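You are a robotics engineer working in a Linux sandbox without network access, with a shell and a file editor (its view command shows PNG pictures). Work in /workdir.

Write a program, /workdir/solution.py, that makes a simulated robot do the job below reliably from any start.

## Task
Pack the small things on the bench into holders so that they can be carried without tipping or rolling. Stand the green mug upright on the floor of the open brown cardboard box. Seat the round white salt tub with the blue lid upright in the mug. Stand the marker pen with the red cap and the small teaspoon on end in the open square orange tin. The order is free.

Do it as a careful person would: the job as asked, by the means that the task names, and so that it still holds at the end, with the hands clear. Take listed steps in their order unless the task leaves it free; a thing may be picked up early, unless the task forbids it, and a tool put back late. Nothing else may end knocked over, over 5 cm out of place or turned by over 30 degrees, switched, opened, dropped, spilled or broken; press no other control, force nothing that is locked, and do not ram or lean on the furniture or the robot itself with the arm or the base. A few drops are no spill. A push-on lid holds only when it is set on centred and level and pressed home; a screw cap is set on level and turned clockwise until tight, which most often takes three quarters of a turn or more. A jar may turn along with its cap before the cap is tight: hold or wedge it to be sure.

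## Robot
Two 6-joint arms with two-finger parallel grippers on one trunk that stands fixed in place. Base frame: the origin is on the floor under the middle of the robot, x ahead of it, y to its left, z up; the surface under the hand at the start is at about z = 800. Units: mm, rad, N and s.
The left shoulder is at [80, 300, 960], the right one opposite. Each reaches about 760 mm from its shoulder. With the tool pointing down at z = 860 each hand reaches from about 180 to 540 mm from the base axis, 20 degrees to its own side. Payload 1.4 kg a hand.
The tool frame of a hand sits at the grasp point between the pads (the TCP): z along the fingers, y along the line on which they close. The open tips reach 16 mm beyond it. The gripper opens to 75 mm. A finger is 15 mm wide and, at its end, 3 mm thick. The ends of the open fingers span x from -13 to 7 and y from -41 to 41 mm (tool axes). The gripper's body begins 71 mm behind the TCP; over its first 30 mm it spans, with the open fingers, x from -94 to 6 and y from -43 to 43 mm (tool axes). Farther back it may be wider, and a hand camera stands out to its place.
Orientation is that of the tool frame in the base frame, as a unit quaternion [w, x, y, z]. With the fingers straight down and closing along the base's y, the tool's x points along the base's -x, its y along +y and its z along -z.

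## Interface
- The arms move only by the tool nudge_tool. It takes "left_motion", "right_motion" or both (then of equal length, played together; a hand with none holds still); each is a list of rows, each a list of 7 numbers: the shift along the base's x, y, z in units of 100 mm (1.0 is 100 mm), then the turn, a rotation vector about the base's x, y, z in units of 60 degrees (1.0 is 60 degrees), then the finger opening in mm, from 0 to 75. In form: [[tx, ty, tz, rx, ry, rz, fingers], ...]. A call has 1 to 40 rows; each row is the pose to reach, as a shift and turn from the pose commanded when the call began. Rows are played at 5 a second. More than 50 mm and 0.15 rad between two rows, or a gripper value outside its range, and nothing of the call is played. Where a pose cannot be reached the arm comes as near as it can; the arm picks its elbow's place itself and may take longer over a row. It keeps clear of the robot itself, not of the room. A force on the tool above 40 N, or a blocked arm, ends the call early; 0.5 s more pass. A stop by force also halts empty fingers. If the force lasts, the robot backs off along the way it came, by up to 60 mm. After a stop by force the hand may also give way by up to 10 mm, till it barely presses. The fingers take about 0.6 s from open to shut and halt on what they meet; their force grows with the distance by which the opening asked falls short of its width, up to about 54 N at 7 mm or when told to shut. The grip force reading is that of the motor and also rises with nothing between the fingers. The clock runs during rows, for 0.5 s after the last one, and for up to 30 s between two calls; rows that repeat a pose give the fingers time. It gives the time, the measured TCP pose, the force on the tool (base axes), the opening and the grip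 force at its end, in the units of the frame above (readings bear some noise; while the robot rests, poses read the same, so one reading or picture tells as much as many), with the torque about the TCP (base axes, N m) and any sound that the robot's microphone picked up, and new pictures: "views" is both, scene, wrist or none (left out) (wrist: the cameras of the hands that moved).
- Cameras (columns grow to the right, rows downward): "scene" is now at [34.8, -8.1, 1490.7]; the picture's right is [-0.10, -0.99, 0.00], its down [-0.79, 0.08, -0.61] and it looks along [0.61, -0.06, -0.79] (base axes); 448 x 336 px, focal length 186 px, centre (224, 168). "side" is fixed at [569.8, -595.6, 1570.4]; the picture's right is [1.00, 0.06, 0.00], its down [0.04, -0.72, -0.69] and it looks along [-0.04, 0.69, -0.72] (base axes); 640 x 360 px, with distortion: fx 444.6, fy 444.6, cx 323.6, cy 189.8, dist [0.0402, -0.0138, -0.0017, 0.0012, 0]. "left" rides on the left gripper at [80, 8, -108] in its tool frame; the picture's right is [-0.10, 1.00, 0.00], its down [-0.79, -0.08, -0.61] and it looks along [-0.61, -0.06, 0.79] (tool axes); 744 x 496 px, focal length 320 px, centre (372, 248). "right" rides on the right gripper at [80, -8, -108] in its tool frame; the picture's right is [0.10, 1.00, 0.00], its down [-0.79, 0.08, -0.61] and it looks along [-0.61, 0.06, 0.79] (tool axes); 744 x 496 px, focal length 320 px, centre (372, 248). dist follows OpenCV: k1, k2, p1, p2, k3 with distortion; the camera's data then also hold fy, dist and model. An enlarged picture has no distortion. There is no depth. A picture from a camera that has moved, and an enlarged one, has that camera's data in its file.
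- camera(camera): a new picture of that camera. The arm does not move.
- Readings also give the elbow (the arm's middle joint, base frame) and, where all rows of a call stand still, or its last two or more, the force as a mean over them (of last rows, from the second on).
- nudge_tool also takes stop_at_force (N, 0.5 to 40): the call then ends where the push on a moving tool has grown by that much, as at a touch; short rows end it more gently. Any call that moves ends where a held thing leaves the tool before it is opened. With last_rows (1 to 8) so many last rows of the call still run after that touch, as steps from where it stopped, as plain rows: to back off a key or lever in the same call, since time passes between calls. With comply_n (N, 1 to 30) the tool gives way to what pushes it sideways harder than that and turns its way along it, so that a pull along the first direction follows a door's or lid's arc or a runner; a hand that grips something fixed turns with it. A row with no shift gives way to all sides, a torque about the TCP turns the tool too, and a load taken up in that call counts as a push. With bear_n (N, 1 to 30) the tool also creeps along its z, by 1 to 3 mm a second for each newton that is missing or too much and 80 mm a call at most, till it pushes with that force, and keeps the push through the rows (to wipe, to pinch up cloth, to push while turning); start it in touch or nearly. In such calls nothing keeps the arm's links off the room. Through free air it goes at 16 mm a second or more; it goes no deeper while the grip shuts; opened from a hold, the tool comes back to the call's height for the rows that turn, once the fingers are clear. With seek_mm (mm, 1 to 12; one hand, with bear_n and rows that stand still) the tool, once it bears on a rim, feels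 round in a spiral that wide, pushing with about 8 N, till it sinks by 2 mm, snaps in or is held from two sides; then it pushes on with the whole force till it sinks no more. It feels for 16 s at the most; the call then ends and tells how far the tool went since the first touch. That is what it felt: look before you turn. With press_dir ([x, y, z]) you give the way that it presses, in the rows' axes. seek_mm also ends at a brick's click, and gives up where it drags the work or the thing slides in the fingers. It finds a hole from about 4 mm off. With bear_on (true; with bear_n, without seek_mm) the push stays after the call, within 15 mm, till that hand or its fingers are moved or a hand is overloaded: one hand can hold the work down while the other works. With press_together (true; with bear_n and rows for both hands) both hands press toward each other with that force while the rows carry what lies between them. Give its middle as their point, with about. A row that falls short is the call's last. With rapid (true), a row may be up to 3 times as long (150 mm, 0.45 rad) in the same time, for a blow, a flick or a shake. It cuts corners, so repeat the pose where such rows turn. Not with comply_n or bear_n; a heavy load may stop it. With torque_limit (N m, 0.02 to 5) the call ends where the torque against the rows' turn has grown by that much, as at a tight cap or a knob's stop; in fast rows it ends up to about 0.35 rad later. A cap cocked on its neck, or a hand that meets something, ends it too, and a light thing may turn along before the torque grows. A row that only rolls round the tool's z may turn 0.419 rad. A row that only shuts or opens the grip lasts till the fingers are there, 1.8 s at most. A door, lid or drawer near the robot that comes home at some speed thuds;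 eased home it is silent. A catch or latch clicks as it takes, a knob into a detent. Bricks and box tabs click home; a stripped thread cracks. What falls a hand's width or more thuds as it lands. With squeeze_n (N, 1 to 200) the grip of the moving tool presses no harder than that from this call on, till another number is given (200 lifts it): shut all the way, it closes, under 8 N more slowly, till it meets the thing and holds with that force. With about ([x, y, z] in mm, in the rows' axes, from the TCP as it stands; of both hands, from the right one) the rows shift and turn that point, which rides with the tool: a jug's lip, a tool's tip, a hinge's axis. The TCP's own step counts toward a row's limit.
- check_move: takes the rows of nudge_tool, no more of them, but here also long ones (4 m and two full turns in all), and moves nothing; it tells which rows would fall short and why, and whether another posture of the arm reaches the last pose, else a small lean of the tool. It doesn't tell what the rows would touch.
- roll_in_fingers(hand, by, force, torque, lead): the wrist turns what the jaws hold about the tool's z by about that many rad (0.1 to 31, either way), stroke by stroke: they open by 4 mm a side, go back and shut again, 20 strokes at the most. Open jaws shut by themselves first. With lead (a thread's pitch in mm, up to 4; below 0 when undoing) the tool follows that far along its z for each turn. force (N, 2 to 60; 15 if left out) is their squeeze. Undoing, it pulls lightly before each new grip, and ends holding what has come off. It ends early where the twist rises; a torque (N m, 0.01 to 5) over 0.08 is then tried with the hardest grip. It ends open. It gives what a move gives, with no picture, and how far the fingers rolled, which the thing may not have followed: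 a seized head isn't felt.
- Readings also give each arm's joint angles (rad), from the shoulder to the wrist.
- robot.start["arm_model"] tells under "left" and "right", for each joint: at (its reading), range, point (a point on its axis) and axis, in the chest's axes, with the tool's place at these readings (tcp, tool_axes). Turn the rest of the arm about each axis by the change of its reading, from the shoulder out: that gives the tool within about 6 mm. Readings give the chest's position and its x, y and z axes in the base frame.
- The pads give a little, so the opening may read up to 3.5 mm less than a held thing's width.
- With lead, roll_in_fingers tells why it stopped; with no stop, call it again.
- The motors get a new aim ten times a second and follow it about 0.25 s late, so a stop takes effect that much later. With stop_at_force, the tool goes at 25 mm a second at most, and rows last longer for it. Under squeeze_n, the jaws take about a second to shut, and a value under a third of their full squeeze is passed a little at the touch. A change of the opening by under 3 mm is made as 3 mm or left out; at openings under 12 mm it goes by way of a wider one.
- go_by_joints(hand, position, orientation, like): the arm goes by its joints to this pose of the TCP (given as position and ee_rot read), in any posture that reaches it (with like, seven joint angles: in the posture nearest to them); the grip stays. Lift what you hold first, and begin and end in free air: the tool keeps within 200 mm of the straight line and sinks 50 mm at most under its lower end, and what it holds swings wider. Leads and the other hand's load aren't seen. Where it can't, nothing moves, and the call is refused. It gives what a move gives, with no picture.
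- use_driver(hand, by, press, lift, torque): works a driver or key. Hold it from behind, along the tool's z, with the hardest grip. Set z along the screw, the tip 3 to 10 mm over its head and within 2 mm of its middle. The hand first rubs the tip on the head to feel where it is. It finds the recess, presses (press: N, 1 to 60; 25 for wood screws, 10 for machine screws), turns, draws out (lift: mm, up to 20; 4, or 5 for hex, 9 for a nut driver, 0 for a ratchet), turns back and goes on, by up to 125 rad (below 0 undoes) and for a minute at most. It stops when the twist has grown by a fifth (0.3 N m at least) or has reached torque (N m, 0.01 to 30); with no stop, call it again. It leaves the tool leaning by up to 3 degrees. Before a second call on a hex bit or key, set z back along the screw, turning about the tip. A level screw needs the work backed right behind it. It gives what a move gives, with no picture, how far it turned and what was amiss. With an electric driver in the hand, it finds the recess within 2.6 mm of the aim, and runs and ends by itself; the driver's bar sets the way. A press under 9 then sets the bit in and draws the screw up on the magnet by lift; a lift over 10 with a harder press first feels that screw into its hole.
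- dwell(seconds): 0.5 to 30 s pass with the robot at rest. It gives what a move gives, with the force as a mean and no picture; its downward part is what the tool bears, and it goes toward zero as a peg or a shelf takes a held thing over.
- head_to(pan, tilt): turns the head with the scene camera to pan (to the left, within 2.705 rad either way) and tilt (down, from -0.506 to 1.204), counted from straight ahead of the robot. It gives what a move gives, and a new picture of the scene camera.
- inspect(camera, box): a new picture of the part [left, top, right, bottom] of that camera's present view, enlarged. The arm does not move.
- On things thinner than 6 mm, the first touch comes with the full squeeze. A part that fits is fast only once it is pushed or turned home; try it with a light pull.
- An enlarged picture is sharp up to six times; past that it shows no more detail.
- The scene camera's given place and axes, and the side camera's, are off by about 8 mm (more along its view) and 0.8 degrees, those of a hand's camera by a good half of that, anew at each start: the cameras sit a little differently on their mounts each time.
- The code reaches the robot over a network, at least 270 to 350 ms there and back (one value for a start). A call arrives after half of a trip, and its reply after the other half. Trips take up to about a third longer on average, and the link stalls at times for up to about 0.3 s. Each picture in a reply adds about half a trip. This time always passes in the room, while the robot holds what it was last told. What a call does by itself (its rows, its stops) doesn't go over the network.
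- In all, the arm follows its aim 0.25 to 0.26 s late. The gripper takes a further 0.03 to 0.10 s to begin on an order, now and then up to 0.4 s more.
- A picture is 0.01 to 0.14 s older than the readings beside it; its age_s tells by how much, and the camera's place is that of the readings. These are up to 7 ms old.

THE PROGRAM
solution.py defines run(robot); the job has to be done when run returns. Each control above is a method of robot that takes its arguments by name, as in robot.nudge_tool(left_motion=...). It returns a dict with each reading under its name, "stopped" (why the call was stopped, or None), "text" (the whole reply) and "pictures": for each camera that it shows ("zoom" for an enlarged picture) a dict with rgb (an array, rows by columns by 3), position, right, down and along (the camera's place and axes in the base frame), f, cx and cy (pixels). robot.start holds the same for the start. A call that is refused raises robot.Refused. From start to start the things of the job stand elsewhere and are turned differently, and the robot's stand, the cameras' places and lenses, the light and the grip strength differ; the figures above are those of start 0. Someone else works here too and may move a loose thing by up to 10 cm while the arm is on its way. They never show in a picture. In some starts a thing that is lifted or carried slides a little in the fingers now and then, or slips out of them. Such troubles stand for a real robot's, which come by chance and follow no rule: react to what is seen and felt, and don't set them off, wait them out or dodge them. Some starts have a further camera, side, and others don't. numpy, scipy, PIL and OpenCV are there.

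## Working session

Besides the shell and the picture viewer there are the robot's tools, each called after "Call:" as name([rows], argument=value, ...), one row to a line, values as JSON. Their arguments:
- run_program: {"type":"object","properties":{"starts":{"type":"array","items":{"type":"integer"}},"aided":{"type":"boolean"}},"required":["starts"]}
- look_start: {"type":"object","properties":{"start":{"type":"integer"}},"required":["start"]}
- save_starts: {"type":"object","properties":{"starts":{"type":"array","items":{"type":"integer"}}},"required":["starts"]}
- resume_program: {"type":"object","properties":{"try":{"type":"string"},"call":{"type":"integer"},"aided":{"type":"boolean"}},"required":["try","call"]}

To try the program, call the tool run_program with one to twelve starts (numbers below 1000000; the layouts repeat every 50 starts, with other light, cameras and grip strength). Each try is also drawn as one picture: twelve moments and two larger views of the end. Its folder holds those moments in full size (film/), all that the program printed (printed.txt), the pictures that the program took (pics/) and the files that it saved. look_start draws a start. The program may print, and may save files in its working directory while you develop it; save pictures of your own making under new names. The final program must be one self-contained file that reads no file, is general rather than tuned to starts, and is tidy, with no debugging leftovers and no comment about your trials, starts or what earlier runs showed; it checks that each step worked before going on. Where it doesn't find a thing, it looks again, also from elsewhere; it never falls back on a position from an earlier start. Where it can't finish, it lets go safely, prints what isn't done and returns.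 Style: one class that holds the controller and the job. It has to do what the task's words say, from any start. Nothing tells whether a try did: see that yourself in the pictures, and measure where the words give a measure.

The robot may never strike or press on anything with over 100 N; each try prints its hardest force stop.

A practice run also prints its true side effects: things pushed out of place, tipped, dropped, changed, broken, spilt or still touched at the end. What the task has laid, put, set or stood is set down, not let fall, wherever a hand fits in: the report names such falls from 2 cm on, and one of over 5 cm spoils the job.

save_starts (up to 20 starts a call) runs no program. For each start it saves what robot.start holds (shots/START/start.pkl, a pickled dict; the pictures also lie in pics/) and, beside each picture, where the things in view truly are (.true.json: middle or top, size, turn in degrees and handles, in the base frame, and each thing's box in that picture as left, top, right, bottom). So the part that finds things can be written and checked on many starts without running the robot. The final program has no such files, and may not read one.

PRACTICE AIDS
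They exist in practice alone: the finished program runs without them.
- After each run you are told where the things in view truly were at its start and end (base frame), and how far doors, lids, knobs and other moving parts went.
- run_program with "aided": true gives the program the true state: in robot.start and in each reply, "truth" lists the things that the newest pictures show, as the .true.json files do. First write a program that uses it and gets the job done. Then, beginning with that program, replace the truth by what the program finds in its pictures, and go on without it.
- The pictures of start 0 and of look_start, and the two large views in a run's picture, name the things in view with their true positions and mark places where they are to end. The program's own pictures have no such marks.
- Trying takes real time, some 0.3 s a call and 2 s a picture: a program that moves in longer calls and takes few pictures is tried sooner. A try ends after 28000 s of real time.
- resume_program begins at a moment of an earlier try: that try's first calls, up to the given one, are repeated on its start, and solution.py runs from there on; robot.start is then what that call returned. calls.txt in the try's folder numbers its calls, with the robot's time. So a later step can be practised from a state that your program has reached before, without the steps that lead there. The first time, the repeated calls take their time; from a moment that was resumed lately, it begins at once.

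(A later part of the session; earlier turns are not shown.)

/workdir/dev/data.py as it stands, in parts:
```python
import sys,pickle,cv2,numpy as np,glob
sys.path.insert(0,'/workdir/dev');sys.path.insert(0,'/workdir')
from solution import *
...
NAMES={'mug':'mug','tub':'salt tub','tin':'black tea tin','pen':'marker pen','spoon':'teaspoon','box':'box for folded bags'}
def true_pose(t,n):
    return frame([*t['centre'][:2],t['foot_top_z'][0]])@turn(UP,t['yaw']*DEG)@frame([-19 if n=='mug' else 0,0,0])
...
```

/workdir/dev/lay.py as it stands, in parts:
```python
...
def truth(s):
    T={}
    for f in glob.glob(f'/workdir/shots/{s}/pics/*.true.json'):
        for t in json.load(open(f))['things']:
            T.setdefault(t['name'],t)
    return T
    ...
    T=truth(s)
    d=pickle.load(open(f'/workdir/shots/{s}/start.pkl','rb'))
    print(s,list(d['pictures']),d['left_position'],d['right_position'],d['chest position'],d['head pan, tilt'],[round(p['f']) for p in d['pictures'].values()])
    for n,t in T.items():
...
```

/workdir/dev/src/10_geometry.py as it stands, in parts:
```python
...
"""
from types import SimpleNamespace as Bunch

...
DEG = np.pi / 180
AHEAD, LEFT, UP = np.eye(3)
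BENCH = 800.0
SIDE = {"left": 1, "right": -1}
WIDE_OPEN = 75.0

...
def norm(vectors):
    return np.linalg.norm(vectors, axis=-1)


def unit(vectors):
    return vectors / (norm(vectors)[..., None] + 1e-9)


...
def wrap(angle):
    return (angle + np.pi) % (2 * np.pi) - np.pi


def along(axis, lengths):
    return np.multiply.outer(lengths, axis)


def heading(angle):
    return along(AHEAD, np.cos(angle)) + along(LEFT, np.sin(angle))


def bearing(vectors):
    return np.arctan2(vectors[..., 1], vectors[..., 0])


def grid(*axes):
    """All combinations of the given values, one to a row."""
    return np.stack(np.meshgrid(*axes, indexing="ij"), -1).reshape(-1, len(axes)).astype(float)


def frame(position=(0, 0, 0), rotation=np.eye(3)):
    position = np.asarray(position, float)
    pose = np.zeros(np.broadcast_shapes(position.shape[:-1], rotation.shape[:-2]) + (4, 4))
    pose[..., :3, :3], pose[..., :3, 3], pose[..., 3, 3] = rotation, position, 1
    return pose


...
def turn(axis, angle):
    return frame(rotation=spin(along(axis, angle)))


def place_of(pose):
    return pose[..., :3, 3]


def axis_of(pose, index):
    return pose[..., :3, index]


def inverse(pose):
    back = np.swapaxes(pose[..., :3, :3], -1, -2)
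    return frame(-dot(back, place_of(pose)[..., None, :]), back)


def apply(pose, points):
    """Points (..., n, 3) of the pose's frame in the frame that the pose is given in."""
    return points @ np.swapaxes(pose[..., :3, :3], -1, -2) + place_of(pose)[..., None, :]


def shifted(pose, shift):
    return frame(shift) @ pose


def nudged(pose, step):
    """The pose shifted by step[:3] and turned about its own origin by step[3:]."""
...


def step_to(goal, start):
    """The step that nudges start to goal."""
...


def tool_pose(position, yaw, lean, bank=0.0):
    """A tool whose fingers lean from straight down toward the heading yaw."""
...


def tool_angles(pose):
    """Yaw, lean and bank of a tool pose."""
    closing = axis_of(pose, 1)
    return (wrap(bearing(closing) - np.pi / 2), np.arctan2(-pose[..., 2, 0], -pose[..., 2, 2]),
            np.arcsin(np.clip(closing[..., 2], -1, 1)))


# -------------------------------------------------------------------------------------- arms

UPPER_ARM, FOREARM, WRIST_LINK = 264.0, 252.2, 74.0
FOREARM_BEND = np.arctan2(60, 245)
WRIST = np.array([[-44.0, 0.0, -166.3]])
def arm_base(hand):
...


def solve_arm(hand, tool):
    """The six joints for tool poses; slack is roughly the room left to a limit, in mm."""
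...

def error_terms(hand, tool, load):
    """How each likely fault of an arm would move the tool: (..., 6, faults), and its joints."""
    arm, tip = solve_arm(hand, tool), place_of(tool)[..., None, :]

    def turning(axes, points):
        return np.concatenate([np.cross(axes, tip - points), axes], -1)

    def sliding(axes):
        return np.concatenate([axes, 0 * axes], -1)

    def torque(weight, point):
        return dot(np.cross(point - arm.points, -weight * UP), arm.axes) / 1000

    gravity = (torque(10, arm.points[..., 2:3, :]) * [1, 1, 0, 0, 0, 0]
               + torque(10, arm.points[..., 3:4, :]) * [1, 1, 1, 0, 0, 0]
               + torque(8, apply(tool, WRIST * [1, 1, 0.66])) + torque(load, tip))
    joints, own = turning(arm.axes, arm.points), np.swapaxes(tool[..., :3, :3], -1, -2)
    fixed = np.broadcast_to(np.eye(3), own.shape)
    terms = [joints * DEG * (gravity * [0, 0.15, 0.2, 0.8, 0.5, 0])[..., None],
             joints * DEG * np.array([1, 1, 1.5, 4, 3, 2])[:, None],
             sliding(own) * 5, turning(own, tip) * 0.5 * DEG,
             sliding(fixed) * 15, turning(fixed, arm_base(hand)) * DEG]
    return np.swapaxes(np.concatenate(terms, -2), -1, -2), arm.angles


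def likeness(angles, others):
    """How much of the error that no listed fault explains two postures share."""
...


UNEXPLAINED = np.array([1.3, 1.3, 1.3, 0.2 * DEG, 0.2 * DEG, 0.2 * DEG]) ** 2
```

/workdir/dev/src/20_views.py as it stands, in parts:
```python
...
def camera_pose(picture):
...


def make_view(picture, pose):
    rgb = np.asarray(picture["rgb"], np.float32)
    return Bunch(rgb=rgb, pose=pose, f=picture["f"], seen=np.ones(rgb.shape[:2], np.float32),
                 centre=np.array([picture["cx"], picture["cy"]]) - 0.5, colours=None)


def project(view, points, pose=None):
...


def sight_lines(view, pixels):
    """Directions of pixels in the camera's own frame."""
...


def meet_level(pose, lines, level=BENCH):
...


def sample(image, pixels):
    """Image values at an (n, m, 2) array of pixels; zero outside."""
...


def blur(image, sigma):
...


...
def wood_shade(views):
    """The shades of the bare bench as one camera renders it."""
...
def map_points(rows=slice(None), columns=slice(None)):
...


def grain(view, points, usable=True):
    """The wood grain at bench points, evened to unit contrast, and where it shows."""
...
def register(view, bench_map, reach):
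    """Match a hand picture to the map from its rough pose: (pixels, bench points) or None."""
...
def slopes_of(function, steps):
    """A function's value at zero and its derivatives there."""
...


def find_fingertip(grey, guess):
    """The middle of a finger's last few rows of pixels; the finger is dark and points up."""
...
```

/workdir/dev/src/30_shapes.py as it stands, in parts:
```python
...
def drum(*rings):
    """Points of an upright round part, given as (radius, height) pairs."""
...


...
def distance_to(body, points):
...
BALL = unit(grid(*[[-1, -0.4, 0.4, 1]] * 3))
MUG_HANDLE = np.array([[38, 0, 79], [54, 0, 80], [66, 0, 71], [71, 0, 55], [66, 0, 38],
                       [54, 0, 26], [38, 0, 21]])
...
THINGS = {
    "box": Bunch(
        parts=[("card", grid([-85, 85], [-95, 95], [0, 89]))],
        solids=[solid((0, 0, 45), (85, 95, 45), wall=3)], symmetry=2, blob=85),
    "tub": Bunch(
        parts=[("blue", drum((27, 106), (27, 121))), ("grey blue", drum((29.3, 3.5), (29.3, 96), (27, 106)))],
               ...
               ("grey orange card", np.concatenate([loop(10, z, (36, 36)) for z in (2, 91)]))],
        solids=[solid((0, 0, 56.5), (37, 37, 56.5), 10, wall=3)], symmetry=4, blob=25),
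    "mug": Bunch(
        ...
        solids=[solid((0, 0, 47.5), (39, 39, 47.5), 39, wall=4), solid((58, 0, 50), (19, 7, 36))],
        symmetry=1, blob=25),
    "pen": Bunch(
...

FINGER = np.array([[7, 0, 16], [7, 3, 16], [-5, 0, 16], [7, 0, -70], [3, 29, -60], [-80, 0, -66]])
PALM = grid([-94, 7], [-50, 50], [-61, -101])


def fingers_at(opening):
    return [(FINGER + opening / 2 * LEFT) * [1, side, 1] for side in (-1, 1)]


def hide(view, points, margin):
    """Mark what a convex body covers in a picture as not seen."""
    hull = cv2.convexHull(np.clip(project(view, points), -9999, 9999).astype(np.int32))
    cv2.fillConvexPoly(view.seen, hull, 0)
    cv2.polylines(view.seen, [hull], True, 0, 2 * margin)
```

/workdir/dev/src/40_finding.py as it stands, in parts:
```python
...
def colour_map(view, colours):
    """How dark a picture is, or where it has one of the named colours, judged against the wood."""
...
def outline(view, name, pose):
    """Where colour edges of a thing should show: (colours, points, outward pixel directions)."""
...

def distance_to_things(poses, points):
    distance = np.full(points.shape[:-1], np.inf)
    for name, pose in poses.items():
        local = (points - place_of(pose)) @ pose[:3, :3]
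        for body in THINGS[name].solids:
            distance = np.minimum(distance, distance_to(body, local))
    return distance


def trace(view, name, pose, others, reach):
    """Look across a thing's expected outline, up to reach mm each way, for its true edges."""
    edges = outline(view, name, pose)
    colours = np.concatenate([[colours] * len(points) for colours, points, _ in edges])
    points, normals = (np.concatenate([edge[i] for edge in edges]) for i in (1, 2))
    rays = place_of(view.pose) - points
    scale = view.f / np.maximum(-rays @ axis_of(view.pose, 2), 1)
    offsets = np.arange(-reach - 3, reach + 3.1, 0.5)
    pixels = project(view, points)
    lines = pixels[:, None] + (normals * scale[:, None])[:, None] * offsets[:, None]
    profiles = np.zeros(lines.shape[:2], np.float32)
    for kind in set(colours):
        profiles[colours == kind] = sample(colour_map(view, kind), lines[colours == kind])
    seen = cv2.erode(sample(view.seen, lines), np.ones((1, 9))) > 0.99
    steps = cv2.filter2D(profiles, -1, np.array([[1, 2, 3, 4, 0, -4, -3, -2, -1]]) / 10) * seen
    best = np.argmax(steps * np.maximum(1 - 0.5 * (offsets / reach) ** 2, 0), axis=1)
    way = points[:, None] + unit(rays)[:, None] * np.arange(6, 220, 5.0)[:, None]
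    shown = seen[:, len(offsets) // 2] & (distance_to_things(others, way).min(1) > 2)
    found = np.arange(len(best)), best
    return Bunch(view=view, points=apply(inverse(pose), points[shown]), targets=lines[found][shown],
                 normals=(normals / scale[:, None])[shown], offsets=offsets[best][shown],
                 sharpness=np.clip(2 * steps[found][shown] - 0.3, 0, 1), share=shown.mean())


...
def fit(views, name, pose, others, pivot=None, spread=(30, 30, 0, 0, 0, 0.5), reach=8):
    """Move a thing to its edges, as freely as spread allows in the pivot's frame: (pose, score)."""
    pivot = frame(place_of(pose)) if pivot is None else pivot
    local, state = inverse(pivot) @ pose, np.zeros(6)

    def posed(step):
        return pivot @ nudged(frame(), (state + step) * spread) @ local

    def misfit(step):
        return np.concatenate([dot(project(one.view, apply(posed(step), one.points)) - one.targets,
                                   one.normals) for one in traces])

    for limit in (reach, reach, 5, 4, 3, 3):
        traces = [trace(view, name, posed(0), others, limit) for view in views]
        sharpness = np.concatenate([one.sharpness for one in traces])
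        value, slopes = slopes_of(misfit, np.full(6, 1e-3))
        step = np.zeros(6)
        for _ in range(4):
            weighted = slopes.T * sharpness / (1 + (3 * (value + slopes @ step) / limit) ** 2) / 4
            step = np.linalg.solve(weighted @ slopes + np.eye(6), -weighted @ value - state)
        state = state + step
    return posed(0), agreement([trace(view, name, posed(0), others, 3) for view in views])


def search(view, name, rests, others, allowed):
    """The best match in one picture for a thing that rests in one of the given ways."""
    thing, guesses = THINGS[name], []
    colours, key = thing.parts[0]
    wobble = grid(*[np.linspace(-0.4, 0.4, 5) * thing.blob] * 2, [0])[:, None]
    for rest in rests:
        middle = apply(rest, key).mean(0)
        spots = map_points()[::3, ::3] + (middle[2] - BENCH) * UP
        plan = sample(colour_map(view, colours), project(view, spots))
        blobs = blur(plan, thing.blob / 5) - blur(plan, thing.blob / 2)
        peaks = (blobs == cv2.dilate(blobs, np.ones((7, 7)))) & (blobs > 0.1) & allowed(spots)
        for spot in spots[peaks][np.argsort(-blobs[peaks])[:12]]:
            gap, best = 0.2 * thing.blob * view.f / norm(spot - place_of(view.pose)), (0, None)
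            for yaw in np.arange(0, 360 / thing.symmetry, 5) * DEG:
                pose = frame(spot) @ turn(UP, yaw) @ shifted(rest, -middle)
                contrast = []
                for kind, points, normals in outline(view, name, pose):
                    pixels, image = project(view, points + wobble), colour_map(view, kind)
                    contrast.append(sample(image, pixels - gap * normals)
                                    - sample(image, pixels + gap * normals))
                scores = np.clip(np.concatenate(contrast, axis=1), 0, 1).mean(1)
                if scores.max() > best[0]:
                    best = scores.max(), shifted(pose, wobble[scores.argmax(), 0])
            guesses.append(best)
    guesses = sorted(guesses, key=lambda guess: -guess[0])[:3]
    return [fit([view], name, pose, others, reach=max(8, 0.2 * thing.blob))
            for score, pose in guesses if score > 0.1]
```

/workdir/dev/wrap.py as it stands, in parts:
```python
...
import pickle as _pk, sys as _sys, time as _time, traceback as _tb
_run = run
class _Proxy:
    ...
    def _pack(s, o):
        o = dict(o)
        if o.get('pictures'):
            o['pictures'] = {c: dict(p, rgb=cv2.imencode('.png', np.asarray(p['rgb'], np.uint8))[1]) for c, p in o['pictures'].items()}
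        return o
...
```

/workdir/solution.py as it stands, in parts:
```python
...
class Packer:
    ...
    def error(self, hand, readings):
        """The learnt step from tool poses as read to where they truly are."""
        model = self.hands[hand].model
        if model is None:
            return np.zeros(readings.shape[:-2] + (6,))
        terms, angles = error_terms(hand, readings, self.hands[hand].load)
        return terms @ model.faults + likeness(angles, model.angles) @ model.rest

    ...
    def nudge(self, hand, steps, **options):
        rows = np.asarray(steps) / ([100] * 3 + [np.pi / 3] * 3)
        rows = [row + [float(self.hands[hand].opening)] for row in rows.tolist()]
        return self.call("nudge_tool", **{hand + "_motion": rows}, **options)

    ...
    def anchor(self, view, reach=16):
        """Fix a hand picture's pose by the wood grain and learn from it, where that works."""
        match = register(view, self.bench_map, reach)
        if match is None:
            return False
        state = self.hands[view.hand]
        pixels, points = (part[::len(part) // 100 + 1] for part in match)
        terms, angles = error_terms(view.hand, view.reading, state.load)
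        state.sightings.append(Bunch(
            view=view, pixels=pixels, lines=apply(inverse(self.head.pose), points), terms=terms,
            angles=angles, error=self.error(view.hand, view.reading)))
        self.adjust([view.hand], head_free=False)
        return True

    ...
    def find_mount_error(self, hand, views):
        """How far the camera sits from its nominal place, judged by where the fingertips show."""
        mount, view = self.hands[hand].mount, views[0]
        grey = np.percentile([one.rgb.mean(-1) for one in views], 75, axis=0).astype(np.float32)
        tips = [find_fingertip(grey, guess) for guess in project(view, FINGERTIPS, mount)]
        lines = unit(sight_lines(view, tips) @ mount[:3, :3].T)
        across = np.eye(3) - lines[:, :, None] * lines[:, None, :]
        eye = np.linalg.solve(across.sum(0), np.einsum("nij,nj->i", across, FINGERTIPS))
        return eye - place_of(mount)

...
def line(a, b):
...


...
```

```bash
cd /workdir/dev; python3 - <<'E'
p='src/10_geometry.py';s=open(p).read()
a=s.index('def tool_angles');b=s.index('# -------------------------------------------------------------------------------------- arms')
s=s[:a]+'''def line(start, goal):
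    return nudged(start, along(step_to(goal, start), np.linspace(0, 1, 12)))


def backed_off(tool, distance):
    """The tool drawn back from a grasp, halfway between straight up and along its fingers."""
    return shifted(tool, distance * unit(UP - axis_of(tool, 2)))


'''+s[b:]
s=s.replace('''def error_terms(''','''def pose_of_joints(hand, angles):
    swing, lift, fold, nod, wag, roll = np.moveaxis(angles, -1, 0)
    return (frame(arm_base(hand)) @ turn(UP, swing) @ frame(20 * AHEAD)
            @ turn(LEFT, lift) @ frame(UPPER_ARM * UP)
            @ turn(LEFT, fold - FOREARM_BEND) @ frame(FOREARM * UP)
            @ turn(LEFT, nod + FOREARM_BEND) @ frame(WRIST_LINK * UP)
            @ turn(AHEAD, -wag) @ turn(UP, roll) @ frame(-WRIST[0]))


def error_terms(''')
open(p,'w').write(s)

p='src/30_shapes.py';s=open(p).read()
a=s.index('FINGER = ')
s=s[:a]+'''FINGER = np.array([[7, 0, 16], [7, 3, 16], [-5, 0, 16], [7, 0, -70], [3, 29, -60], [-80, 0, -66]])
FINGERTIPS = np.array([[5.9, -39.5, 14.0], [5.9, 39.5, 14.0]])
PALM = grid([-94, 7], [-50, 50], [-61, -101])
HAND_LIMBS = np.array([[-9, -32, -80], [-9, 32, -80], [-78, -32, -80], [-78, 32, -80],
                       [-44, 0, -95], [-44, 0, -166], [5, 0, -115], [65, 0, -120],
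                       [89, -8, -120], [89, 8, -120]])
LIMB_RADII = np.array([18, 18, 34, 12, 22, 34, 42, 45])


def corners_of(name, pose):
    return apply(pose, np.concatenate([points for _, points in THINGS[name].parts]))


def bulk_of(name):
    """A lattice of points that fills a thing."""
    points = []
    for body in THINGS[name].solids:
        lattice = body.centre + grid(*(np.linspace(-h, h, int(h / 8) + 2) for h in body.half))
        points.append(lattice[distance_to(body, lattice) < 3])
    return np.concatenate(points)


def distance_to_things(poses, points):
    distance = np.full(points.shape[:-1], np.inf)
    for name, pose in poses.items():
        local = (points - place_of(pose)) @ pose[:3, :3]
        for body in THINGS[name].solids:
            distance = np.minimum(distance, distance_to(body, local))
    return distance


def fingers_at(opening):
    return [(FINGER + opening / 2 * LEFT) * [1, side, 1] for side in (-1, 1)]


def limbs_of(hand, tool):
    """The ends (..., limb, 2, 3) of the capsules that make up a hand and its arm."""
    arm = solve_arm(hand, tool)
    motor = arm.points[..., 4:5, :] + 62 * arm.axes[..., 4:5, :]
    ends = np.concatenate([apply(tool, HAND_LIMBS), motor, arm.points[..., [4, 3, 2, 2, 1], :]], -2)
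    return ends.reshape(ends.shape[:-2] + (-1, 2, 3))


def clearance(hand, tools, opening, obstacles):
    """The room that an arm has at each of these tool poses; fingertips may touch the bench."""
    def spread(first, last, shares):
        return np.concatenate([first + share * (last - first) for share in shares], -2)

    shares = (0, 0.09, 0.2, 0.33, 0.48, 0.65, 0.85)
    fingers = apply(tools, np.vstack([spread(one[:3], one[3:], shares) for one in fingers_at(opening)]))
    limbs = limbs_of(hand, tools)
    balls = spread(limbs[..., :-1, 0, :], limbs[..., :-1, 1, :], (0, 0.33, 0.67, 1))
    room = np.minimum(distance_to_things(obstacles, balls), balls[..., 2] - BENCH)
    return np.min([distance_to_things(obstacles, fingers).min(-1),
                   20 * (fingers[..., 2].min(-1) - BENCH + 2),
                   np.min(room - np.tile(LIMB_RADII[:-1], 4), -1) - 6,
                   np.min(limbs[..., :5, :, 0] - LIMB_RADII[:5, None], (-1, -2)) - TRUNK], axis=0)


def hide(view, points, margin):
    """Mark what a convex body covers in a picture as not seen."""
    hull = cv2.convexHull(np.clip(project(view, points), -9999, 9999).astype(np.int32))
    cv2.fillConvexPoly(view.seen, hull, 0)
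    cv2.polylines(view.seen, [hull], True, 0, 2 * margin)


'''
open(p,'w').write(s)
p='src/10_geometry.py';s=open(p).read()
s=s.replace('BENCH = 800.0\n','BENCH = 800.0\nTRUNK = 100.0\n');open(p,'w').write(s)

p='src/40_finding.py';s=open(p).read()
a=s.index('def distance_to_things');b=s.index('def trace');s=s[:a]+s[b:]
s=s.replace('/ limit) ** 2) / 4','/ limit) ** 2) / 20')
a=s.index('def search')
s=s[:a]+'''def search(view, name, rest):
    """Likely poses, by one picture, of a thing that rests in the given way anywhere on the bench."""
    thing, guesses = THINGS[name], []
    colours, key = thing.parts[0]
    middle = apply(rest, key).mean(0)
    spots = map_points()[::3, ::3] + (middle[2] - BENCH) * UP
    plan = sample(colour_map(view, colours) * view.seen, project(view, spots))
    blobs = blur(plan, thing.blob / 5) - blur(plan, thing.blob / 2)
    peaks = (blobs == cv2.dilate(blobs, np.ones((7, 7)))) & (blobs > 0.1)
    wobble = grid(*[np.linspace(-0.4, 0.4, 5) * thing.blob] * 2, [0])
    yaws = turn(UP, np.arange(0, 360 / thing.symmetry if rest[2, 2] > 0.9 else 360, 5) * DEG)

    def contrast(pose):
        gap, steps = 0.2 * thing.blob * view.f / norm(place_of(pose - view.pose)), []
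        for kind, points, normals in outline(view, name, pose):
            pixels, image = project(view, points + wobble[:, None]), colour_map(view, kind)
            steps.append(sample(image, pixels - gap * normals) - sample(image, pixels + gap * normals))
        return np.clip(np.concatenate(steps, axis=1), 0, 1).mean(1)

    for spot in spots[peaks][np.argsort(-blobs[peaks])[:thing.rivals]]:
        poses = frame(spot) @ yaws @ shifted(rest, -middle)
        table = np.array([contrast(pose) for pose in poses])
        scores, poses = table.max(1), shifted(poses, wobble[table.argmax(1)])
        best = (scores >= np.roll(scores, 1)) & (scores >= np.roll(scores, -1)) & (scores > 0.2)
        guesses += zip(scores[best], poses[best])
    return [pose for _, pose in sorted(guesses, key=lambda guess: -guess[0])[:4]]


'''
open(p,'w').write(s)
p='src/30_shapes.py';s=open(p).read()
s=s.replace('blob=85','blob=85, rivals=2').replace('blob=22','blob=22, rivals=4').replace('symmetry=4, blob=25','symmetry=4, blob=25, rivals=20').replace('symmetry=1, blob=25','symmetry=1, blob=25, rivals=14').replace('blob=10','blob=10, rivals=20').replace('blob=12','blob=12, rivals=25')
open(p,'w').write(s)
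E
cat > src/50_choices.py <<'E'
# ------------------------------------------------------------------------- grasps and places

BOX_FLOOR, MUG_FLOOR, TIN_FLOOR = 4.0, 10.0, 2.0


def mug_grasps():
    """Pinches of the wall, square or askew, and of the handle."""
    at, side, lean, skew = (grid(np.arange(45, 316, 15), [-90, 90], [-15, 0, 15, 28, 40, 50, 58, 66, 72],
                                 [0, 20, 38]) * DEG).T
    useful = (skew == 0) | (lean > 60 * DEG)
    yaw = at + side - np.sign(side) * -skew
    ahead = 7 * np.sin(lean)[:, None] * heading(yaw)
    wall = tool_pose(37 * heading(at) + 87 * UP + ahead, yaw, lean)[useful]
    yaw, slant = (grid([0, 180], [0, 15, 28, 40, 50, 58, 66, 72]) * DEG).T
    return (np.concatenate([wall, tool_pose([62, 0, 74], yaw, slant)]),
            np.concatenate([(lean ** 4 + 20 * skew)[useful], 4 + slant]))


def tub_grasps():
    yaw, lean = (grid(np.arange(0, 360, 10), [-20, 0, 15, 28, 38, 46, 54, 62, 70]) * DEG).T
    return tool_pose(108 * UP, yaw, lean), lean ** 2


def flat_grasps(places, costs, gap):
    """Pinches across a lying thing at these places, with the fingertips gap above the bench."""
    index, yaw, lean = grid(range(len(places)), [0, np.pi], np.arange(-35, 61, 7) * DEG).T
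    tools = tool_pose(along(AHEAD, np.take(places, index.astype(int))), yaw, lean)
    tips = apply(tools, FINGER[[0, 2]])
    shift = (place_of(tools) - tips.mean(1)) * AHEAD / 2 + along(UP, gap - tips[..., 2].min(1))
    return shifted(tools, shift), np.take(costs, index.astype(int)) + 2 * lean ** 2


def mug_seats():
    x, y, yaw = grid([-27, -14, 0, 14, 27], [-37, -18, 0, 18, 37], np.arange(0, 360, 15) * DEG).T
    seats = frame(np.column_stack([x, y, BOX_FLOOR + 0 * x])) @ turn(UP, yaw)
    return seats[np.all(abs(apply(seats, MUG_HANDLE)[..., :2]) < [63, 73], axis=(1, 2))]


def tub_seats():
    return frame(MUG_FLOOR * UP) @ turn(UP, np.arange(0, 360, 5) * DEG)


def leaning_seats(ends, reach, tilts):
    """A long thing on either end in the tin, leaning into a corner, reach from the mouth's middle."""
    corner, tilt, roll = (grid([45, 135, 225, 315], tilts, np.arange(0, 360, 15)) * DEG).T
    feet = along(AHEAD, reach - 111 * np.tan(tilt)) + (TIN_FLOOR + 1) * UP
    upright = turn(UP, corner) @ frame(feet) @ turn(LEFT, tilt) @ turn(UP, roll)
    return np.concatenate([upright @ turn(LEFT, -np.arctan2(*(top - foot)[::2])) @ frame(-foot)
                           for foot, top in (ends, ends[::-1])])


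PEN_ENDS = np.array([[-67.5, 0, 9], [67.5, 0, 9]])
SPOON_ENDS = np.array([[-70.0, 0, 3], [70.0, 0, 11]])

JOBS = {
    "mug": Bunch(holder="box", grasps=mug_grasps(), seats=mug_seats(),
                 opening=32, squeeze=200, weight=3.0),
    "tub": Bunch(holder="mug", grasps=tub_grasps(), seats=tub_seats(),
                 opening=WIDE_OPEN, squeeze=30, weight=3.0),
    "pen": Bunch(holder="tin", grasps=flat_grasps([-56, 0, 56], [1, 0, 1], 1.5),
                 seats=leaning_seats(PEN_ENDS, 25, [12, 17]), opening=36, squeeze=30, weight=0.2),
    "spoon": Bunch(holder="tin", grasps=flat_grasps([-58, -20, 52], [1, 0, 2], 0.0),
                   seats=leaning_seats(SPOON_ENDS, 25, [8, 14]), opening=44, squeeze=40, weight=0.2),
}


def rise_from(name, pose, obstacles):
    """How far a thing must go straight up to be well clear of what stands close around it."""
    points = apply(pose, bulk_of(name))
    tops = [corners_of(other, place)[:, 2].max() for other, place in obstacles.items()
            if norm(place_of(pose - place)[:2]) < THINGS[other].solids[0].half[0]]
    return max(tops + [BENCH + 17]) + 18 - points[:, 2].min()


E
cat > src/60_base.py <<'E'
# ----------------------------------------------------------------------------------- the job

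WORK_AREA = grid([215, 900], [-580, 520], [BENCH, BENCH + 90])
ZOOM = {"scene": 1050.0, "left": 800.0, "right": 800.0}
OTHER = {"left": "right", "right": "left"}
LOOK_BACK = 65.0


class Packer:
    """Controls the robot and does the packing.  A step that goes wrong raises RuntimeError."""

    def __init__(self, robot):
        self.robot, self.state = robot, robot.start
        pictures = robot.start["pictures"]
        self.cameras = {name: make_view(name, pictures[name]) for name in ZOOM}
        self.hands = {hand: Bunch(opening=WIDE_OPEN, load=0.0, held=None, grip=None, sightings=[],
                                  mount=inverse(self.reading(hand)) @ self.cameras[hand].pose,
                                  mount_error=np.zeros(3), model=None) for hand in SIDE}
        self.overview = self.bench_map = None
        self.poses = {}
        self.random = np.random.default_rng(0)

    # ---- readings

    def call(self, control, **arguments):
        reply = getattr(self.robot, control)(**arguments)
        if "left_position" in reply:
            self.state = reply
        return reply

    def reading(self, hand):
        w, x, y, z = self.state[hand + "_ee_rot"]
        return frame(self.state[hand + "_position"], Rotation.from_quat([x, y, z, w]).as_matrix())

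    def error(self, hand, readings):
        """The learnt step from tool poses as read to where they truly are."""
        model = self.hands[hand].model
        if model is None:
            return np.zeros(readings.shape[:-2] + (6,))
        terms, angles = error_terms(hand, readings, self.hands[hand].load)
        return terms @ model.faults + likeness(angles, model.angles) @ model.rest

    def as_true(self, hand, readings):
        return nudged(readings, self.error(hand, readings))

    def as_read(self, hand, poses, rounds=4):
        readings = poses
        for _ in range(rounds):
            readings = nudged(poses, -self.error(hand, readings))
        return readings

    def tool(self, hand):
        return self.as_true(hand, self.reading(hand))

    def others(self, name):
        return {other: pose for other, pose in self.poses.items() if other != name}

    # ---- moves

    def nudge(self, hand, steps, **options):
        rows = np.asarray(steps) / np.repeat([100, np.pi / 3], 3)
        rows = [row + [float(self.hands[hand].opening)] for row in rows.tolist()]
        stopped = self.call("nudge_tool", **{hand + "_motion": rows}, **options)["stopped"]
        if stopped:
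            raise RuntimeError(f"the {hand} arm was stopped ({stopped})")

    def set_fingers(self, hand, opening, **options):
        self.hands[hand].opening = opening
        self.nudge(hand, np.zeros((5, 6)), **options)

    def follow(self, hand, path, pace):
        """Run along a dense path of true poses at about pace mm a row, easing in and out."""
        path = self.as_read(hand, path)
        steps = step_to(path[1:], path[:-1])
        rows = np.maximum(norm(steps[:, :3]), 300 * norm(steps[:, 3:])) / pace
        rows = np.append(0, np.cumsum(rows + 1e-6))
        count = int(np.ceil(rows[-1])) + 2
        speeds = np.minimum(np.minimum(np.arange(count), np.arange(count)[::-1]) + 1, 3)
        at = np.interp(np.cumsum(speeds) / speeds.sum() * rows[-1], rows, np.arange(len(rows)))
        index = np.minimum(at.astype(int), len(steps) - 1)
        poses = np.concatenate([path[:1], nudged(path[index], steps[index] * (at - index)[:, None])])
        for first in range(0, count, 22):
            self.nudge(hand, step_to(poses[first + 1:first + 23], poses[first]))

    def shortfall(self, hand, goal):
        return step_to(self.as_read(hand, goal), self.reading(hand))

    def settle(self, hand, goal, tolerance=1.5):
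        """Make up for what the soft joints leave undone."""
        for _ in range(5):
            step = self.shortfall(hand, goal)
            size = max(norm(step[:3]), 80 * norm(step[3:]))
            if size < tolerance:
                break
            self.nudge(hand, [step * min(0.85, 10 / size)])

    def slide(self, hand, goal, pace=14):
        self.follow(hand, line(self.tool(hand), goal), pace)

    def travel(self, hand, goal):
        """Go to a pose by evenly turning joints, with the arm raised as far as the way needs."""
        state = self.hands[hand]
        ends = solve_arm(hand, np.array([self.reading(hand), self.as_read(hand, goal)])).angles
        routes = []
        for raised in grid(*[[0, 0.08, 0.18, 0.3, 0.5]] * 2):
            stops = np.insert(ends, 1, ends - along(np.eye(6)[1], raised), axis=0)
            angles = np.concatenate([np.linspace(*stops[i:i + 2], n) for i, n in enumerate((8, 50, 8))])
            path = self.as_true(hand, pose_of_joints(hand, angles))
            room = clearance(hand, path, state.opening, self.poses)
            if state.held:
                load = apply(path @ inverse(state.grip), bulk_of(state.held))
                gaps = np.minimum(distance_to_things(self.poses, load), load[..., 2] - BENCH)
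                room = np.minimum(room, gaps.min(1))
            moved = norm(np.diff(angles, axis=0))
            if room.min() > min(room[0], room[-1], 12) - 4:
                routes.append((moved @ (1 + (np.maximum(35 - room[1:], 0) / 8) ** 2), path))
        if not routes:
            raise RuntimeError(f"the {hand} arm has no clear way")
        self.follow(hand, min(routes, key=lambda route: route[0])[1], 26 if state.held else 38)

    def park(self, hand):
        """Wait at the side, with the hand camera looking over the bench."""
        side = SIDE[hand]
        goal = tool_pose([245, 385 * side, 1060], -48 * DEG * side, 22 * DEG)
        if norm(place_of(goal - self.tool(hand))) > 30:
            self.travel(hand, goal)

    # ---- pictures

    def place(self, view):
        """Give a picture its true pose, and mask the robot in it."""
        view.wood = self.cameras[view.camera].wood
        tools = dict(view.tools)
        if view.camera in SIDE:
            state = self.hands[view.camera]
            tools[view.camera] = self.as_true(view.camera, view.reading)
            view.pose = tools[view.camera] @ shifted(state.mount, state.mount_error)
        else:
            view.pose = self.cameras["scene"].pose
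        for hand, tool in tools.items():
            for body in (PALM, *fingers_at(self.state[hand + "_width"])):
                hide(view, apply(tool, body), 5)
            if hand != view.camera:
                for ends, radius in zip(limbs_of(hand, tool), LIMB_RADII):
                    hide(view, np.concatenate(ends[:, None] + BALL * (radius + 6)), 3)
        return view

    def snap(self, camera, **zoom):
        reply = self.call("inspect" if zoom else "camera", camera=camera, **zoom)
        view = make_view(camera, reply["pictures"]["zoom" if zoom else camera])
        view.tools = {hand: self.tool(hand) for hand in SIDE}
        if camera in SIDE:
            view.reading = view.pose @ inverse(self.hands[camera].mount)
        return view

    def close_view(self, camera, points):
        """An enlarged picture, stitched from as many tiles as it takes to show the points."""
        wide = self.cameras[camera]
        if camera in SIDE:
            wide.pose = self.tool(camera) @ self.hands[camera].mount
        whole = np.array(wide.seen.shape[::-1])
        pixels = np.clip(project(wide, points), 0, whole - 1)
        scale = min(ZOOM[camera] / wide.f, 6.0)
        tile = whole / scale
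        counts = 1 + np.maximum(np.ceil((np.ptp(pixels, axis=0) / tile - 0.9) / 0.96), 0)
        size = tile * (1 + 0.96 * (counts - 1))
        corner = (pixels.min(0) + pixels.max(0) - size) / 2
        centre, canvas = (wide.centre - corner) * scale, tuple((size * scale).astype(int))
        total = 0
        for index in grid(np.arange(counts[0]), np.arange(counts[1])):
            low = np.clip(corner + 0.5 + 0.96 * tile * index, 0, whole - tile)
            view = self.snap(camera, box=np.append(low, low + tile).tolist())
            ratio = wide.f * scale / view.f
            warp = np.column_stack([np.eye(2) * ratio, centre - ratio * view.centre])
            total = total + cv2.warpAffine(np.dstack([view.rgb, view.seen]), warp, canvas)
        view.rgb = total[..., :3] / np.maximum(total[..., 3:], 1e-3)
        view.seen, view.f, view.centre = np.float32(total[..., 3] > 0.5), wide.f * scale, centre
        return self.place(view)

    # ---- calibration

    def anchor(self, view, reach=16):
        """Fix a hand picture's pose by the wood grain and learn from it, where that works."""
        match = register(view, self.bench_map, reach)
        if match is None:
            return False
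        state = self.hands[view.camera]
        pixels, points = (part[::len(part) // 100 + 1] for part in match)
        terms, angles = error_terms(view.camera, view.reading, state.load)
        state.sightings.append(Bunch(
            f=view.f, centre=view.centre, reading=view.reading, pixels=pixels, terms=terms,
            lines=apply(inverse(self.overview.pose), points), angles=angles,
            mount=shifted(state.mount, state.mount_error), error=self.error(view.camera, view.reading)))
        self.adjust([view.camera], np.zeros(6))
        self.place(view)
        return True

    def adjust(self, hands, head_spread):
        """Find the poses of the hands and the head camera that best explain all grain matches."""
        def covariance(group):
            terms = np.concatenate([one.terms for one in group])
            angles = np.array([one.angles for one in group])
            shared = likeness(angles, angles) + 0.06 * np.eye(len(angles))
            return terms @ terms.T + np.kron(shared, np.diag(UNEXPLAINED))

        def misfit(one, step):
            points = meet_level(nudged(self.overview.pose, head_step + step[:6]), one.lines)
            eye = nudged(one.reading, one.error + step[6:]) @ one.mount
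            return (project(one, points, eye) - one.pixels).ravel() / 0.6

        groups = [self.hands[hand].sightings for hand in hands]
        sightings, head_step = sum(groups, []), np.zeros(6)
        priors = [np.linalg.inv(covariance(group)) for group in groups]
        prior = block_diag(np.diag((head_spread + 1e-6) ** -2), *priors)
        for _ in range(4):
            normal = prior.copy()
            pull = -prior @ np.concatenate([head_step] + [one.error for one in sightings])
            for number, one in enumerate(sightings, 1):
                value, slopes = slopes_of(partial(misfit, one), np.tile(np.repeat([1e-2, 1e-5], 3), 2))
                index = np.r_[:6, 6 * number:6 * number + 6]
                normal[np.ix_(index, index)] += slopes.T @ slopes
                pull[index] -= slopes.T @ value
            steps = np.linalg.solve(normal, pull).reshape(-1, 6)
            head_step = head_step + steps[0]
            for one, step in zip(sightings, steps[1:]):
                one.error = one.error + step
        self.cameras["scene"].pose = self.overview.pose = nudged(self.overview.pose, head_step)
        for hand, group, weight in zip(hands, groups, priors):
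            weights = weight @ np.concatenate([one.error for one in group])
            self.hands[hand].model = Bunch(
                faults=np.concatenate([one.terms for one in group]).T @ weights,
                angles=np.array([one.angles for one in group]),
                rest=weights.reshape(-1, 6) * UNEXPLAINED)

    def find_mount_error(self, hand, views):
        """How far the camera sits from its nominal place, judged by where the fingertips show."""
        mount, view = self.hands[hand].mount, views[0]
        grey = np.percentile([one.rgb.mean(-1) for one in views], 75, axis=0).astype(np.float32)
        tips = [find_fingertip(grey, guess) for guess in project(view, FINGERTIPS, mount)]
        lines = unit(sight_lines(view, tips) @ mount[:3, :3].T)
        across = np.eye(3) - lines[:, :, None] * lines[:, None, :]
        eye = np.linalg.solve(across.sum(0), np.einsum("nij,nj->i", across, FINGERTIPS))
        return eye - place_of(mount)

    def calibrate_hand(self, hand):
        side, state, views = SIDE[hand], self.hands[hand], []
        for x, y, z, yaw, lean in ((400, 240, 180, -10, 5), (420, 170, 185, 30, 25),
                                   (630, 150, 215, -10, 55), (540, 60, 185, -25, 28),
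                                   (340, 0, 185, -95, 15), (300, 300, 215, -45, 22)):
            self.travel(hand, tool_pose([x, side * y, BENCH + z], side * yaw * DEG, lean * DEG))
            views.append(self.snap(hand))
        self.park(hand)
        views.append(self.snap(hand))
        state.mount_error = self.find_mount_error(hand, views)
        self.cameras[hand].wood = wood_shade(views)
        for _ in range(2):
            views = [view for view in views
                     if not self.anchor(self.place(view), 40 if state.model else 75)]
        print(hand, 'mount', state.mount_error, 'unmatched', [place_of(v.reading) for v in views])  #DBG
        if len(state.sightings) < 2:
            raise RuntimeError(f"the {hand} camera does not recognise the bench")

    def calibrate(self):
        for hand in SIDE:
            self.slide(hand, shifted(self.tool(hand), 95 * UP), 30)
            self.park(hand)
        head = make_view("scene", self.call("head_to", pan=0.0, tilt=0.95)["pictures"]["scene"])
        head.wood, self.cameras["scene"] = wood_shade([head]), head
        self.overview = self.close_view("scene", WORK_AREA)
        self.poses = self.locate([self.overview], ("box", "tub", "mug"))
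        heights = [fit([self.overview], name, pose, self.others(name), spread=(30, 30, 30, 0, 0, 0.5),
                       reach=12)[0][2, 3] - pose[2, 3] for name, pose in self.poses.items()]
        print('heights', np.array(heights))  #DBG
        if heights:
            head.pose = self.overview.pose = shifted(head.pose, -np.median(heights) * UP)
        self.poses, self.bench_map = {}, grain(self.overview, map_points())[0]
        for hand in SIDE:
            self.calibrate_hand(hand)
        self.adjust(list(SIDE), np.array([7, 7, 2 if heights else 9] + [0.6 * DEG] * 3))
        self.bench_map = grain(self.overview, map_points())[0]

E
python3 - <<'E'
p='/workdir/dev/src/20_views.py';s=open(p).read()
s=s.replace('''def make_view(picture, pose):
    rgb = np.asarray(picture["rgb"], np.float32)
    return Bunch(rgb=rgb, pose=pose, f=picture["f"], seen=np.ones(rgb.shape[:2], np.float32),
                 centre=np.array([picture["cx"], picture["cy"]]) - 0.5, colours=None)''','''def make_view(camera, picture):
    rgb = np.asarray(picture["rgb"], np.float32)
    return Bunch(camera=camera, rgb=rgb, pose=camera_pose(picture), f=picture["f"],
                 centre=np.array([picture["cx"], picture["cy"]]) - 0.5,
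                 seen=np.ones(rgb.shape[:2], np.float32), wood=None, colours=None)''')
open(p,'w').write(s)
p='/workdir/dev/src/10_geometry.py';s=open(p).read()
s=s.replace('from types import','from functools import partial\nfrom types import');open(p,'w').write(s)
E
cat > src/70_plan.py <<'E'
    # ---- planning

    def handling_costs(self, hand, name, poses, grasps):
        """How awkward each grasp is for taking or leaving a thing at each pose; inf if it can't."""
        obstacles = self.others(name)
        rise = rise_from(name, poses[0], obstacles) * UP
        costs = np.full((len(poses), len(grasps)), np.inf)
        pairs = self.random.permutation(costs.size)[:60000]
        tools = poses[pairs // len(grasps)] @ grasps[pairs % len(grasps)]
        for shift, most in ((0 * rise, None), (rise, 4000)):
            near = np.flatnonzero(solve_arm(hand, shifted(tools, shift)).slack > -22)[:most]
            if not len(near):
                return costs
            pairs, tools = pairs[near], tools[near]
        stages = np.array([tools, backed_off(tools, LOOK_BACK), shifted(tools, rise)])
        arm = solve_arm(hand, self.as_read(hand, stages, rounds=1))
        slack = arm.slack.min(0)
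        room = clearance(hand, stages[:2], JOBS[name].opening, obstacles).min(0)
        cost = ((np.maximum(30 - slack, 0) / 11) ** 2 + (np.maximum(18 - room, 0) / 6) ** 2
                + arm.angles[0, :, 4:] ** 2 @ [2, 0.4])
        costs.flat[pairs] = np.where((slack > 3) & (room > 1.5), cost, np.inf)
        return costs

    def seats(self, name):
        """The poses in which a thing counts as packed, and a cost for crowding its neighbours."""
        holder = JOBS[name].holder
        base = self.poses[holder]
        seats = frame(place_of(base)) @ turn(UP, bearing(axis_of(base, 0))) @ JOBS[name].seats
        neighbours = {other: pose for other, pose in self.others(name).items() if other != holder}
        room = distance_to_things(neighbours, apply(seats, bulk_of(name))).min(1)
        return seats, (np.maximum(12 - room, 0) / 5) ** 2

    def free_spots(self, name):
        """Poses on bare bench within easy reach, where a thing can be left for a better grasp."""
        spots = grid(np.arange(300, 620, 35), np.arange(-385, 386, 35), [BENCH])
        around = project(self.overview, spots[:, None] + drum((30, 0), (60, 0), (85, 0)))
        bare = sample(colour_map(self.overview, "wood card"), around).mean(1)
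        room = distance_to_things(self.others(name), spots + 10 * UP)
        costs = 40 * (1 - bare) + (np.maximum(110 - room, 0) / 12) ** 2
        poses = frame(spots[costs < 8])[:, None] @ turn(UP, np.arange(0, 360, 15) * DEG)
        return np.concatenate(poses), np.repeat(costs[costs < 8], poses.shape[1])

    def best_move(self, name, goals, goal_costs):
        """The cheapest hand and grasp to bring a thing to one of the goals."""
        grasps, grasp_costs = JOBS[name].grasps
        moves = []
        for hand in SIDE:
            take = grasp_costs + self.handling_costs(hand, name, self.poses[name][None], grasps)[0]
            order = np.argsort(take)[:max(np.isfinite(take).sum(), 1)]
            leave = self.handling_costs(hand, name, goals, grasps[order]) + goal_costs[:, None]
            total = take[order] + leave.min(0)
            moves.append(Bunch(hand=hand, grasp=grasps[order[total.argmin()]], cost=total.min(),
                               spots=None))
        return min(moves, key=lambda move: move.cost)

    def plan(self, name):
        """A move straight into the holder, or else to a spot from which that is easy."""
        seats, seat_costs = self.seats(name)
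        direct = self.best_move(name, seats, seat_costs)
        if direct.cost < 12:
            return direct
        grasps, grasp_costs = JOBS[name].grasps
        spots, spot_costs = self.free_spots(name)
        onward = 40 + norm(place_of(spots) - [400, 0, BENCH]) / 30
        for hand in SIDE:
            leave = self.handling_costs(hand, name, seats, grasps) + seat_costs[:, None]
            finish = grasp_costs + leave.min(0)
            order = np.argsort(finish)[:40]
            take = self.handling_costs(hand, name, spots, grasps[order])
            onward = np.minimum(onward, np.min(take + finish[order], axis=1))
        relay = self.best_move(name, spots, spot_costs + onward + 5)
        relay.spots = spots, spot_costs + onward
        if min(direct.cost, relay.cost) == np.inf:
            raise RuntimeError(f"no hand can get at the {name}")
        return direct if direct.cost <= relay.cost else relay

E
cat > build.sh <<'E'
#!/bin/sh
cd /workdir/dev; cat src/*.py $1 wrap.py > ../solution.py
E
./build.sh 2>&1; sed -i 's/^_run = run$/_run = globals().get("run")/' wrap.py; ./build.sh
cat > plantest.py <<'E'
import sys,time;sys.path.insert(0,'/workdir/dev')
from data import *
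from lay import truth
def ang(p):
    c=axis_of(p,1);return '%.0f/%.0f/%.0f'%(wrap(bearing(c)-np.pi/2)/DEG,np.arctan2(-p[2,0],-p[2,2])/DEG,np.arcsin(c[2])/DEG)
for s in map(int,sys.argv[1:]):
    st=pickle.load(open(f'/workdir/shots/{s}/start.pkl','rb'));job=Packer(Bunch(start=st));T=truth(s)
    if any(m not in T for m in NAMES.values()): print(s,'incomplete');continue
    job.poses={n:true_pose(T[m],n) for n,m in NAMES.items()}
    v=job.overview=job.cameras['scene'];v.wood=wood_shade([v])
    t=time.time();o=f'{s:2d}'
    for n in JOBS:
        o+=f' | {n}'
        for k in range(3):
            try: m=job.plan(n)
            except RuntimeError as e: o+=' FAIL';break
            g,c=m.spots or job.seats(n)
            c=c+job.handling_costs(m.hand,n,g,m.grasp[None])[:,0]
            o+=f" {m.hand[0].upper()}{m.cost:.0f}"+('>' if m.spots else f" {ang(job.poses[n]@m.grasp)[:-2]} {ang(g[c.argmin()]@m.grasp)}".replace('/-0','').replace('/0',''))
            job.poses[n]=g[c.argmin()]
            if not m.spots: break
    print(o,f'{time.time()-t:.0f}s',flush=True)
E
python3 -c "
import sys;sys.path.insert(0,'/workdir')
from solution import *
p=tool_pose([400,100,900],.5,.6,.2);print(abs(pose_of_joints('left',solve_arm('left',p).angles)-p).max())
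for x, y, z, yaw, lean in ((400, 240, 180, -10, 5), (420, 170, 185, 30, 25),(630, 150, 215, -10, 55), (540, 60, 185, -25, 28),(340, 0, 185, -95, 15), (300, 300, 215, -45, 22),(245,385,260,-48,22)):
    p=tool_pose([x,y,800+z],yaw*DEG,lean*DEG);a=solve_arm('left',p);print(a.slack.round(),a.angles.round(2),clearance('left',p,75,{}).round())
"
(OMP_NUM_THREADS=1 python3 plantest.py $(seq 0 19) > /tmp/p1 2>&1 &  OMP_NUM_THREADS=1 python3 plantest.py $(seq 20 39) > /tmp/p2 2>&1; wait); cat /tmp/p1 /tmp/p2
```

```text
2.2737367544323206e-13
33.0 [-0.17  0.37  1.37  1.31  0.   -0.  ] 179.0
64.0 [-0.41  0.28  1.49  1.11  0.35 -0.89] 180.0
57.0 [-0.28  0.59  1.19  0.41  0.08 -0.06] 183.0
4.0 [-0.47  0.92  0.49  1.24  0.01 -0.03] 221.0
34.0 [-0.82  0.51  1.15  1.31 -0.19  0.82] 185.0
45.0 [ 0.07 -0.24  1.89  1.23 -0.29  0.82] 82.0
-11.0 [ 0.53 -0.24  1.7   1.61 -0.38  1.36] 32.0
 0 | mug L10 -41/72 -3/72 | tub L3 -16/70 -3/70 | pen L8 112/-21 -40/81 | spoon R18> L9 45/-7 -40/78 2s
 1 | mug L1 -56/50 -2/50 | tub L3 -10/70 3/70 | pen L7 43/7 -60/85 | spoon R14 -64/-21 75/67/6 3s
 2 | mug L5 -39/66 -2/66 | tub L4 -41/70 -7/70 | pen R11 43/28 144/-45 | spoon R16 13/-7 54/88 2s
 3 | mug FAIL | tub L50> L50> L50> | pen R9 138/7 -3/85/3 | spoon R16 -37 42/91/-7 7s
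 4 | mug R8> L1 -45/40 -25/40 | tub L3 -14/70 -5/70 | pen L8 -115/7 -18/85/-3 | spoon R15 -95/-7 42/85/-6 4s
 5 | mug L5 -37/72 -5/72 | tub L3 -23/70 0/70 | pen L7 20/7 -47/85 | spoon R14 -94/-14 -17/86/-4 2s
 6 | mug L1 -49/50 -1/50 | tub L3 -11/62 -16/62 | pen R8 116/7 26/85/-3 | spoon R13 103/-14 11/86/4 2s
 7 | mug FAIL | tub L52> L52> L52> | pen L7 26/7 -47/85 | spoon R15 81/7 -3/90/10 5s
 8 | mug L0 -17/40 0/40 | tub L4 -9/54 -5/54 | pen L10 -175/-21 -11/81 | spoon R14 65/7 -11/92 2s
 9 | mug L0 -48/28 -15/28 | tub L4 -19/54 -10/54 | pen L7 -60/7 -59/85 | spoon R14 96/-28 61/58/4 3s
10 | mug L1 -21/50 -5/50 | tub L3 3/62 5/62 | pen L9 -147/7 -14/87/-6 | spoon R18 -23/7 30/92/-8 2s
11 | mug L1 -26/50 15/50 | tub L3 7/70 5/70 | pen L7 -104/7 -20/85 | spoon R13 -110/-14 10/86/-4 2s
12 | mug L0 -27/40 -1/40 | tub L4 -21/62 -1/62 | pen R8 115/7 -9/85/3 | spoon L17 179/-21 -54/79/4 3s
13 | mug R8> L1 0/50 -9/50 | tub L3 -21/70 -9/70 | pen R7 47/7 43/85 | spoon R14 43/-7 43/88 4s
14 | mug R2 -2/66 59/66 | tub R3 58/70 44/70 | pen L8 -143/7 -40/85 | spoon R17 -104/-35 20/56/-7 3s
15 | mug L1 -46/58 -4/58 | tub L3 -13/70 -4/70 | pen L8 11/7 -25/85/-3 | spoon R13 53/-7 -10/88 2s
16 | mug L1 -33/58 -3/58 | tub L4 -22/54 -3/54 | pen L12> L7 15/7 -29/85 | spoon R15 41 15/83/10 4s
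17 | mug L5 -15/66 -30/66 | tub L3 11/62 -10/62 | pen L7 -81/7 -52/85 | spoon R14 45/-7 8/84/-7 2s
18 | mug L2 -17/66 -12/66 | tub L4 4/54 -7/54 | pen L9 45/7 -34/88/-8 | spoon R12 -50/-7 10/88 2s
19 | mug L2 -31/66 -11/66 | tub L4 1/54 -11/54 | pen L7 -122/-14 -35/88 | spoon R11 -100 10/88/-6 1s
20 | mug R16> L3 -30/66 -26/66 | tub L3 -10/70 -1/70 | pen L14> R9 -60/7 26/85/-3 | spoon R19> R13 105/-14 11/86/4 7s
21 | mug L1 -29/58 -14/58 | tub L3 2/70 1/70 | pen R13> R8 45/7 33/85/-3 | spoon R16 -25/7 48/86 4s
22 | mug L1 -33/50 -6/50 | tub L4 -31/54 -6/54 | pen L8 -37/7 -29/85 | spoon R19 4/-7 -14/73/4 3s
23 | mug L8 -7/72 -7/72 | tub L3 -23/70 -7/70 | pen L7 -70/7 -63/85 | spoon R12 -85 72/88/6 2s
24 | mug R5 40/72 37/72 | tub R4 61/70 37/70 | pen L8 26/7 -24/85 | spoon R13 -117/-14 6/86/-4 2s
25 | mug L4 -38/66 -4/66 | tub L3 -18/70 -4/70 | pen L8 41/7 -23/85/-3 | spoon R14 50/-14 22/86/-4 2s
26 | mug L11 -46/72 1/72 | tub L4 -22/54 6/54 | pen L12 -18/14 -148/-64/3 | spoon R17> R12 -15/-7 47/88 2s
27 | mug L3 -40/66 19/66 | tub L4 -47/46 9/46 | pen L10 93 -15/78 | spoon R12 -30/-14 15/86/-4 2s
28 | mug L1 -23/58 4/58 | tub L3 -7/70 4/70 | pen L8 87/7 -51/85 | spoon R14 147/-21 84/67/6 3s
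29 | mug L7 -48/72 -20/72 | tub L3 -29/70 -20/70 | pen L8 82/-14 -44/88 | spoon R12 -106 1/88/-6 1s
30 | mug L6 -30/72 12/72 | tub L4 -34/46 2/46 | pen L9 106/-14 -55/88 | spoon R14 -22/-7 35/88 2s
31 | mug FAIL | tub L45> R45> L45> | pen L15> L8 -30/7 -70/85/-3 | spoon L18 -178/-21 -10/71/-6 9s
32 | mug L3 -56/66 10/66 | tub L4 2/62 -10/62 | pen L8 -103/7 -23/85/-3 | spoon R21> R14 0/-7 -8/88 4s
33 | mug R6 2/66 22/66 | tub L4 -36/54 -13/54 | pen R7 92/7 -7/85 | spoon R12 -94/-14 -7/81 2s
34 | mug L1 -23/58 15/58 | tub L3 -1/70 5/70 | pen L12 -149/-28 -32/74 | spoon R10 100 13/88/-6 2s
35 | mug R10> L1 -30/58 -5/58 | tub L3 -23/70 -10/70 | pen R7 36/7 19/85/-3 | spoon R12 70/-14 4/86/4 4s
36 | mug L8 -57/72 -24/72 | tub L3 -44/70 1/70 | pen R8 149/-21 21/81 | spoon R9 -94/-7 21/78 1s
37 | mug R9 30/72 46/72 | tub L3 -38/70 -19/70 | pen R7 93/7 21/85 | spoon R14 -32/7 21/86 2s
38 | mug R6 2/72 38/72 | tub L4 -21/54 -22/54 | pen L8 40/7 -34/85 | spoon R15 -70/-28 86/58/4 2s
39 | mug L2 -3/58 -3/58 | tub L3 -28/70 -3/70 | pen L15> L7 0/7 -17/85 | spoon R14 -89/-21 13/79/-4 4s
```

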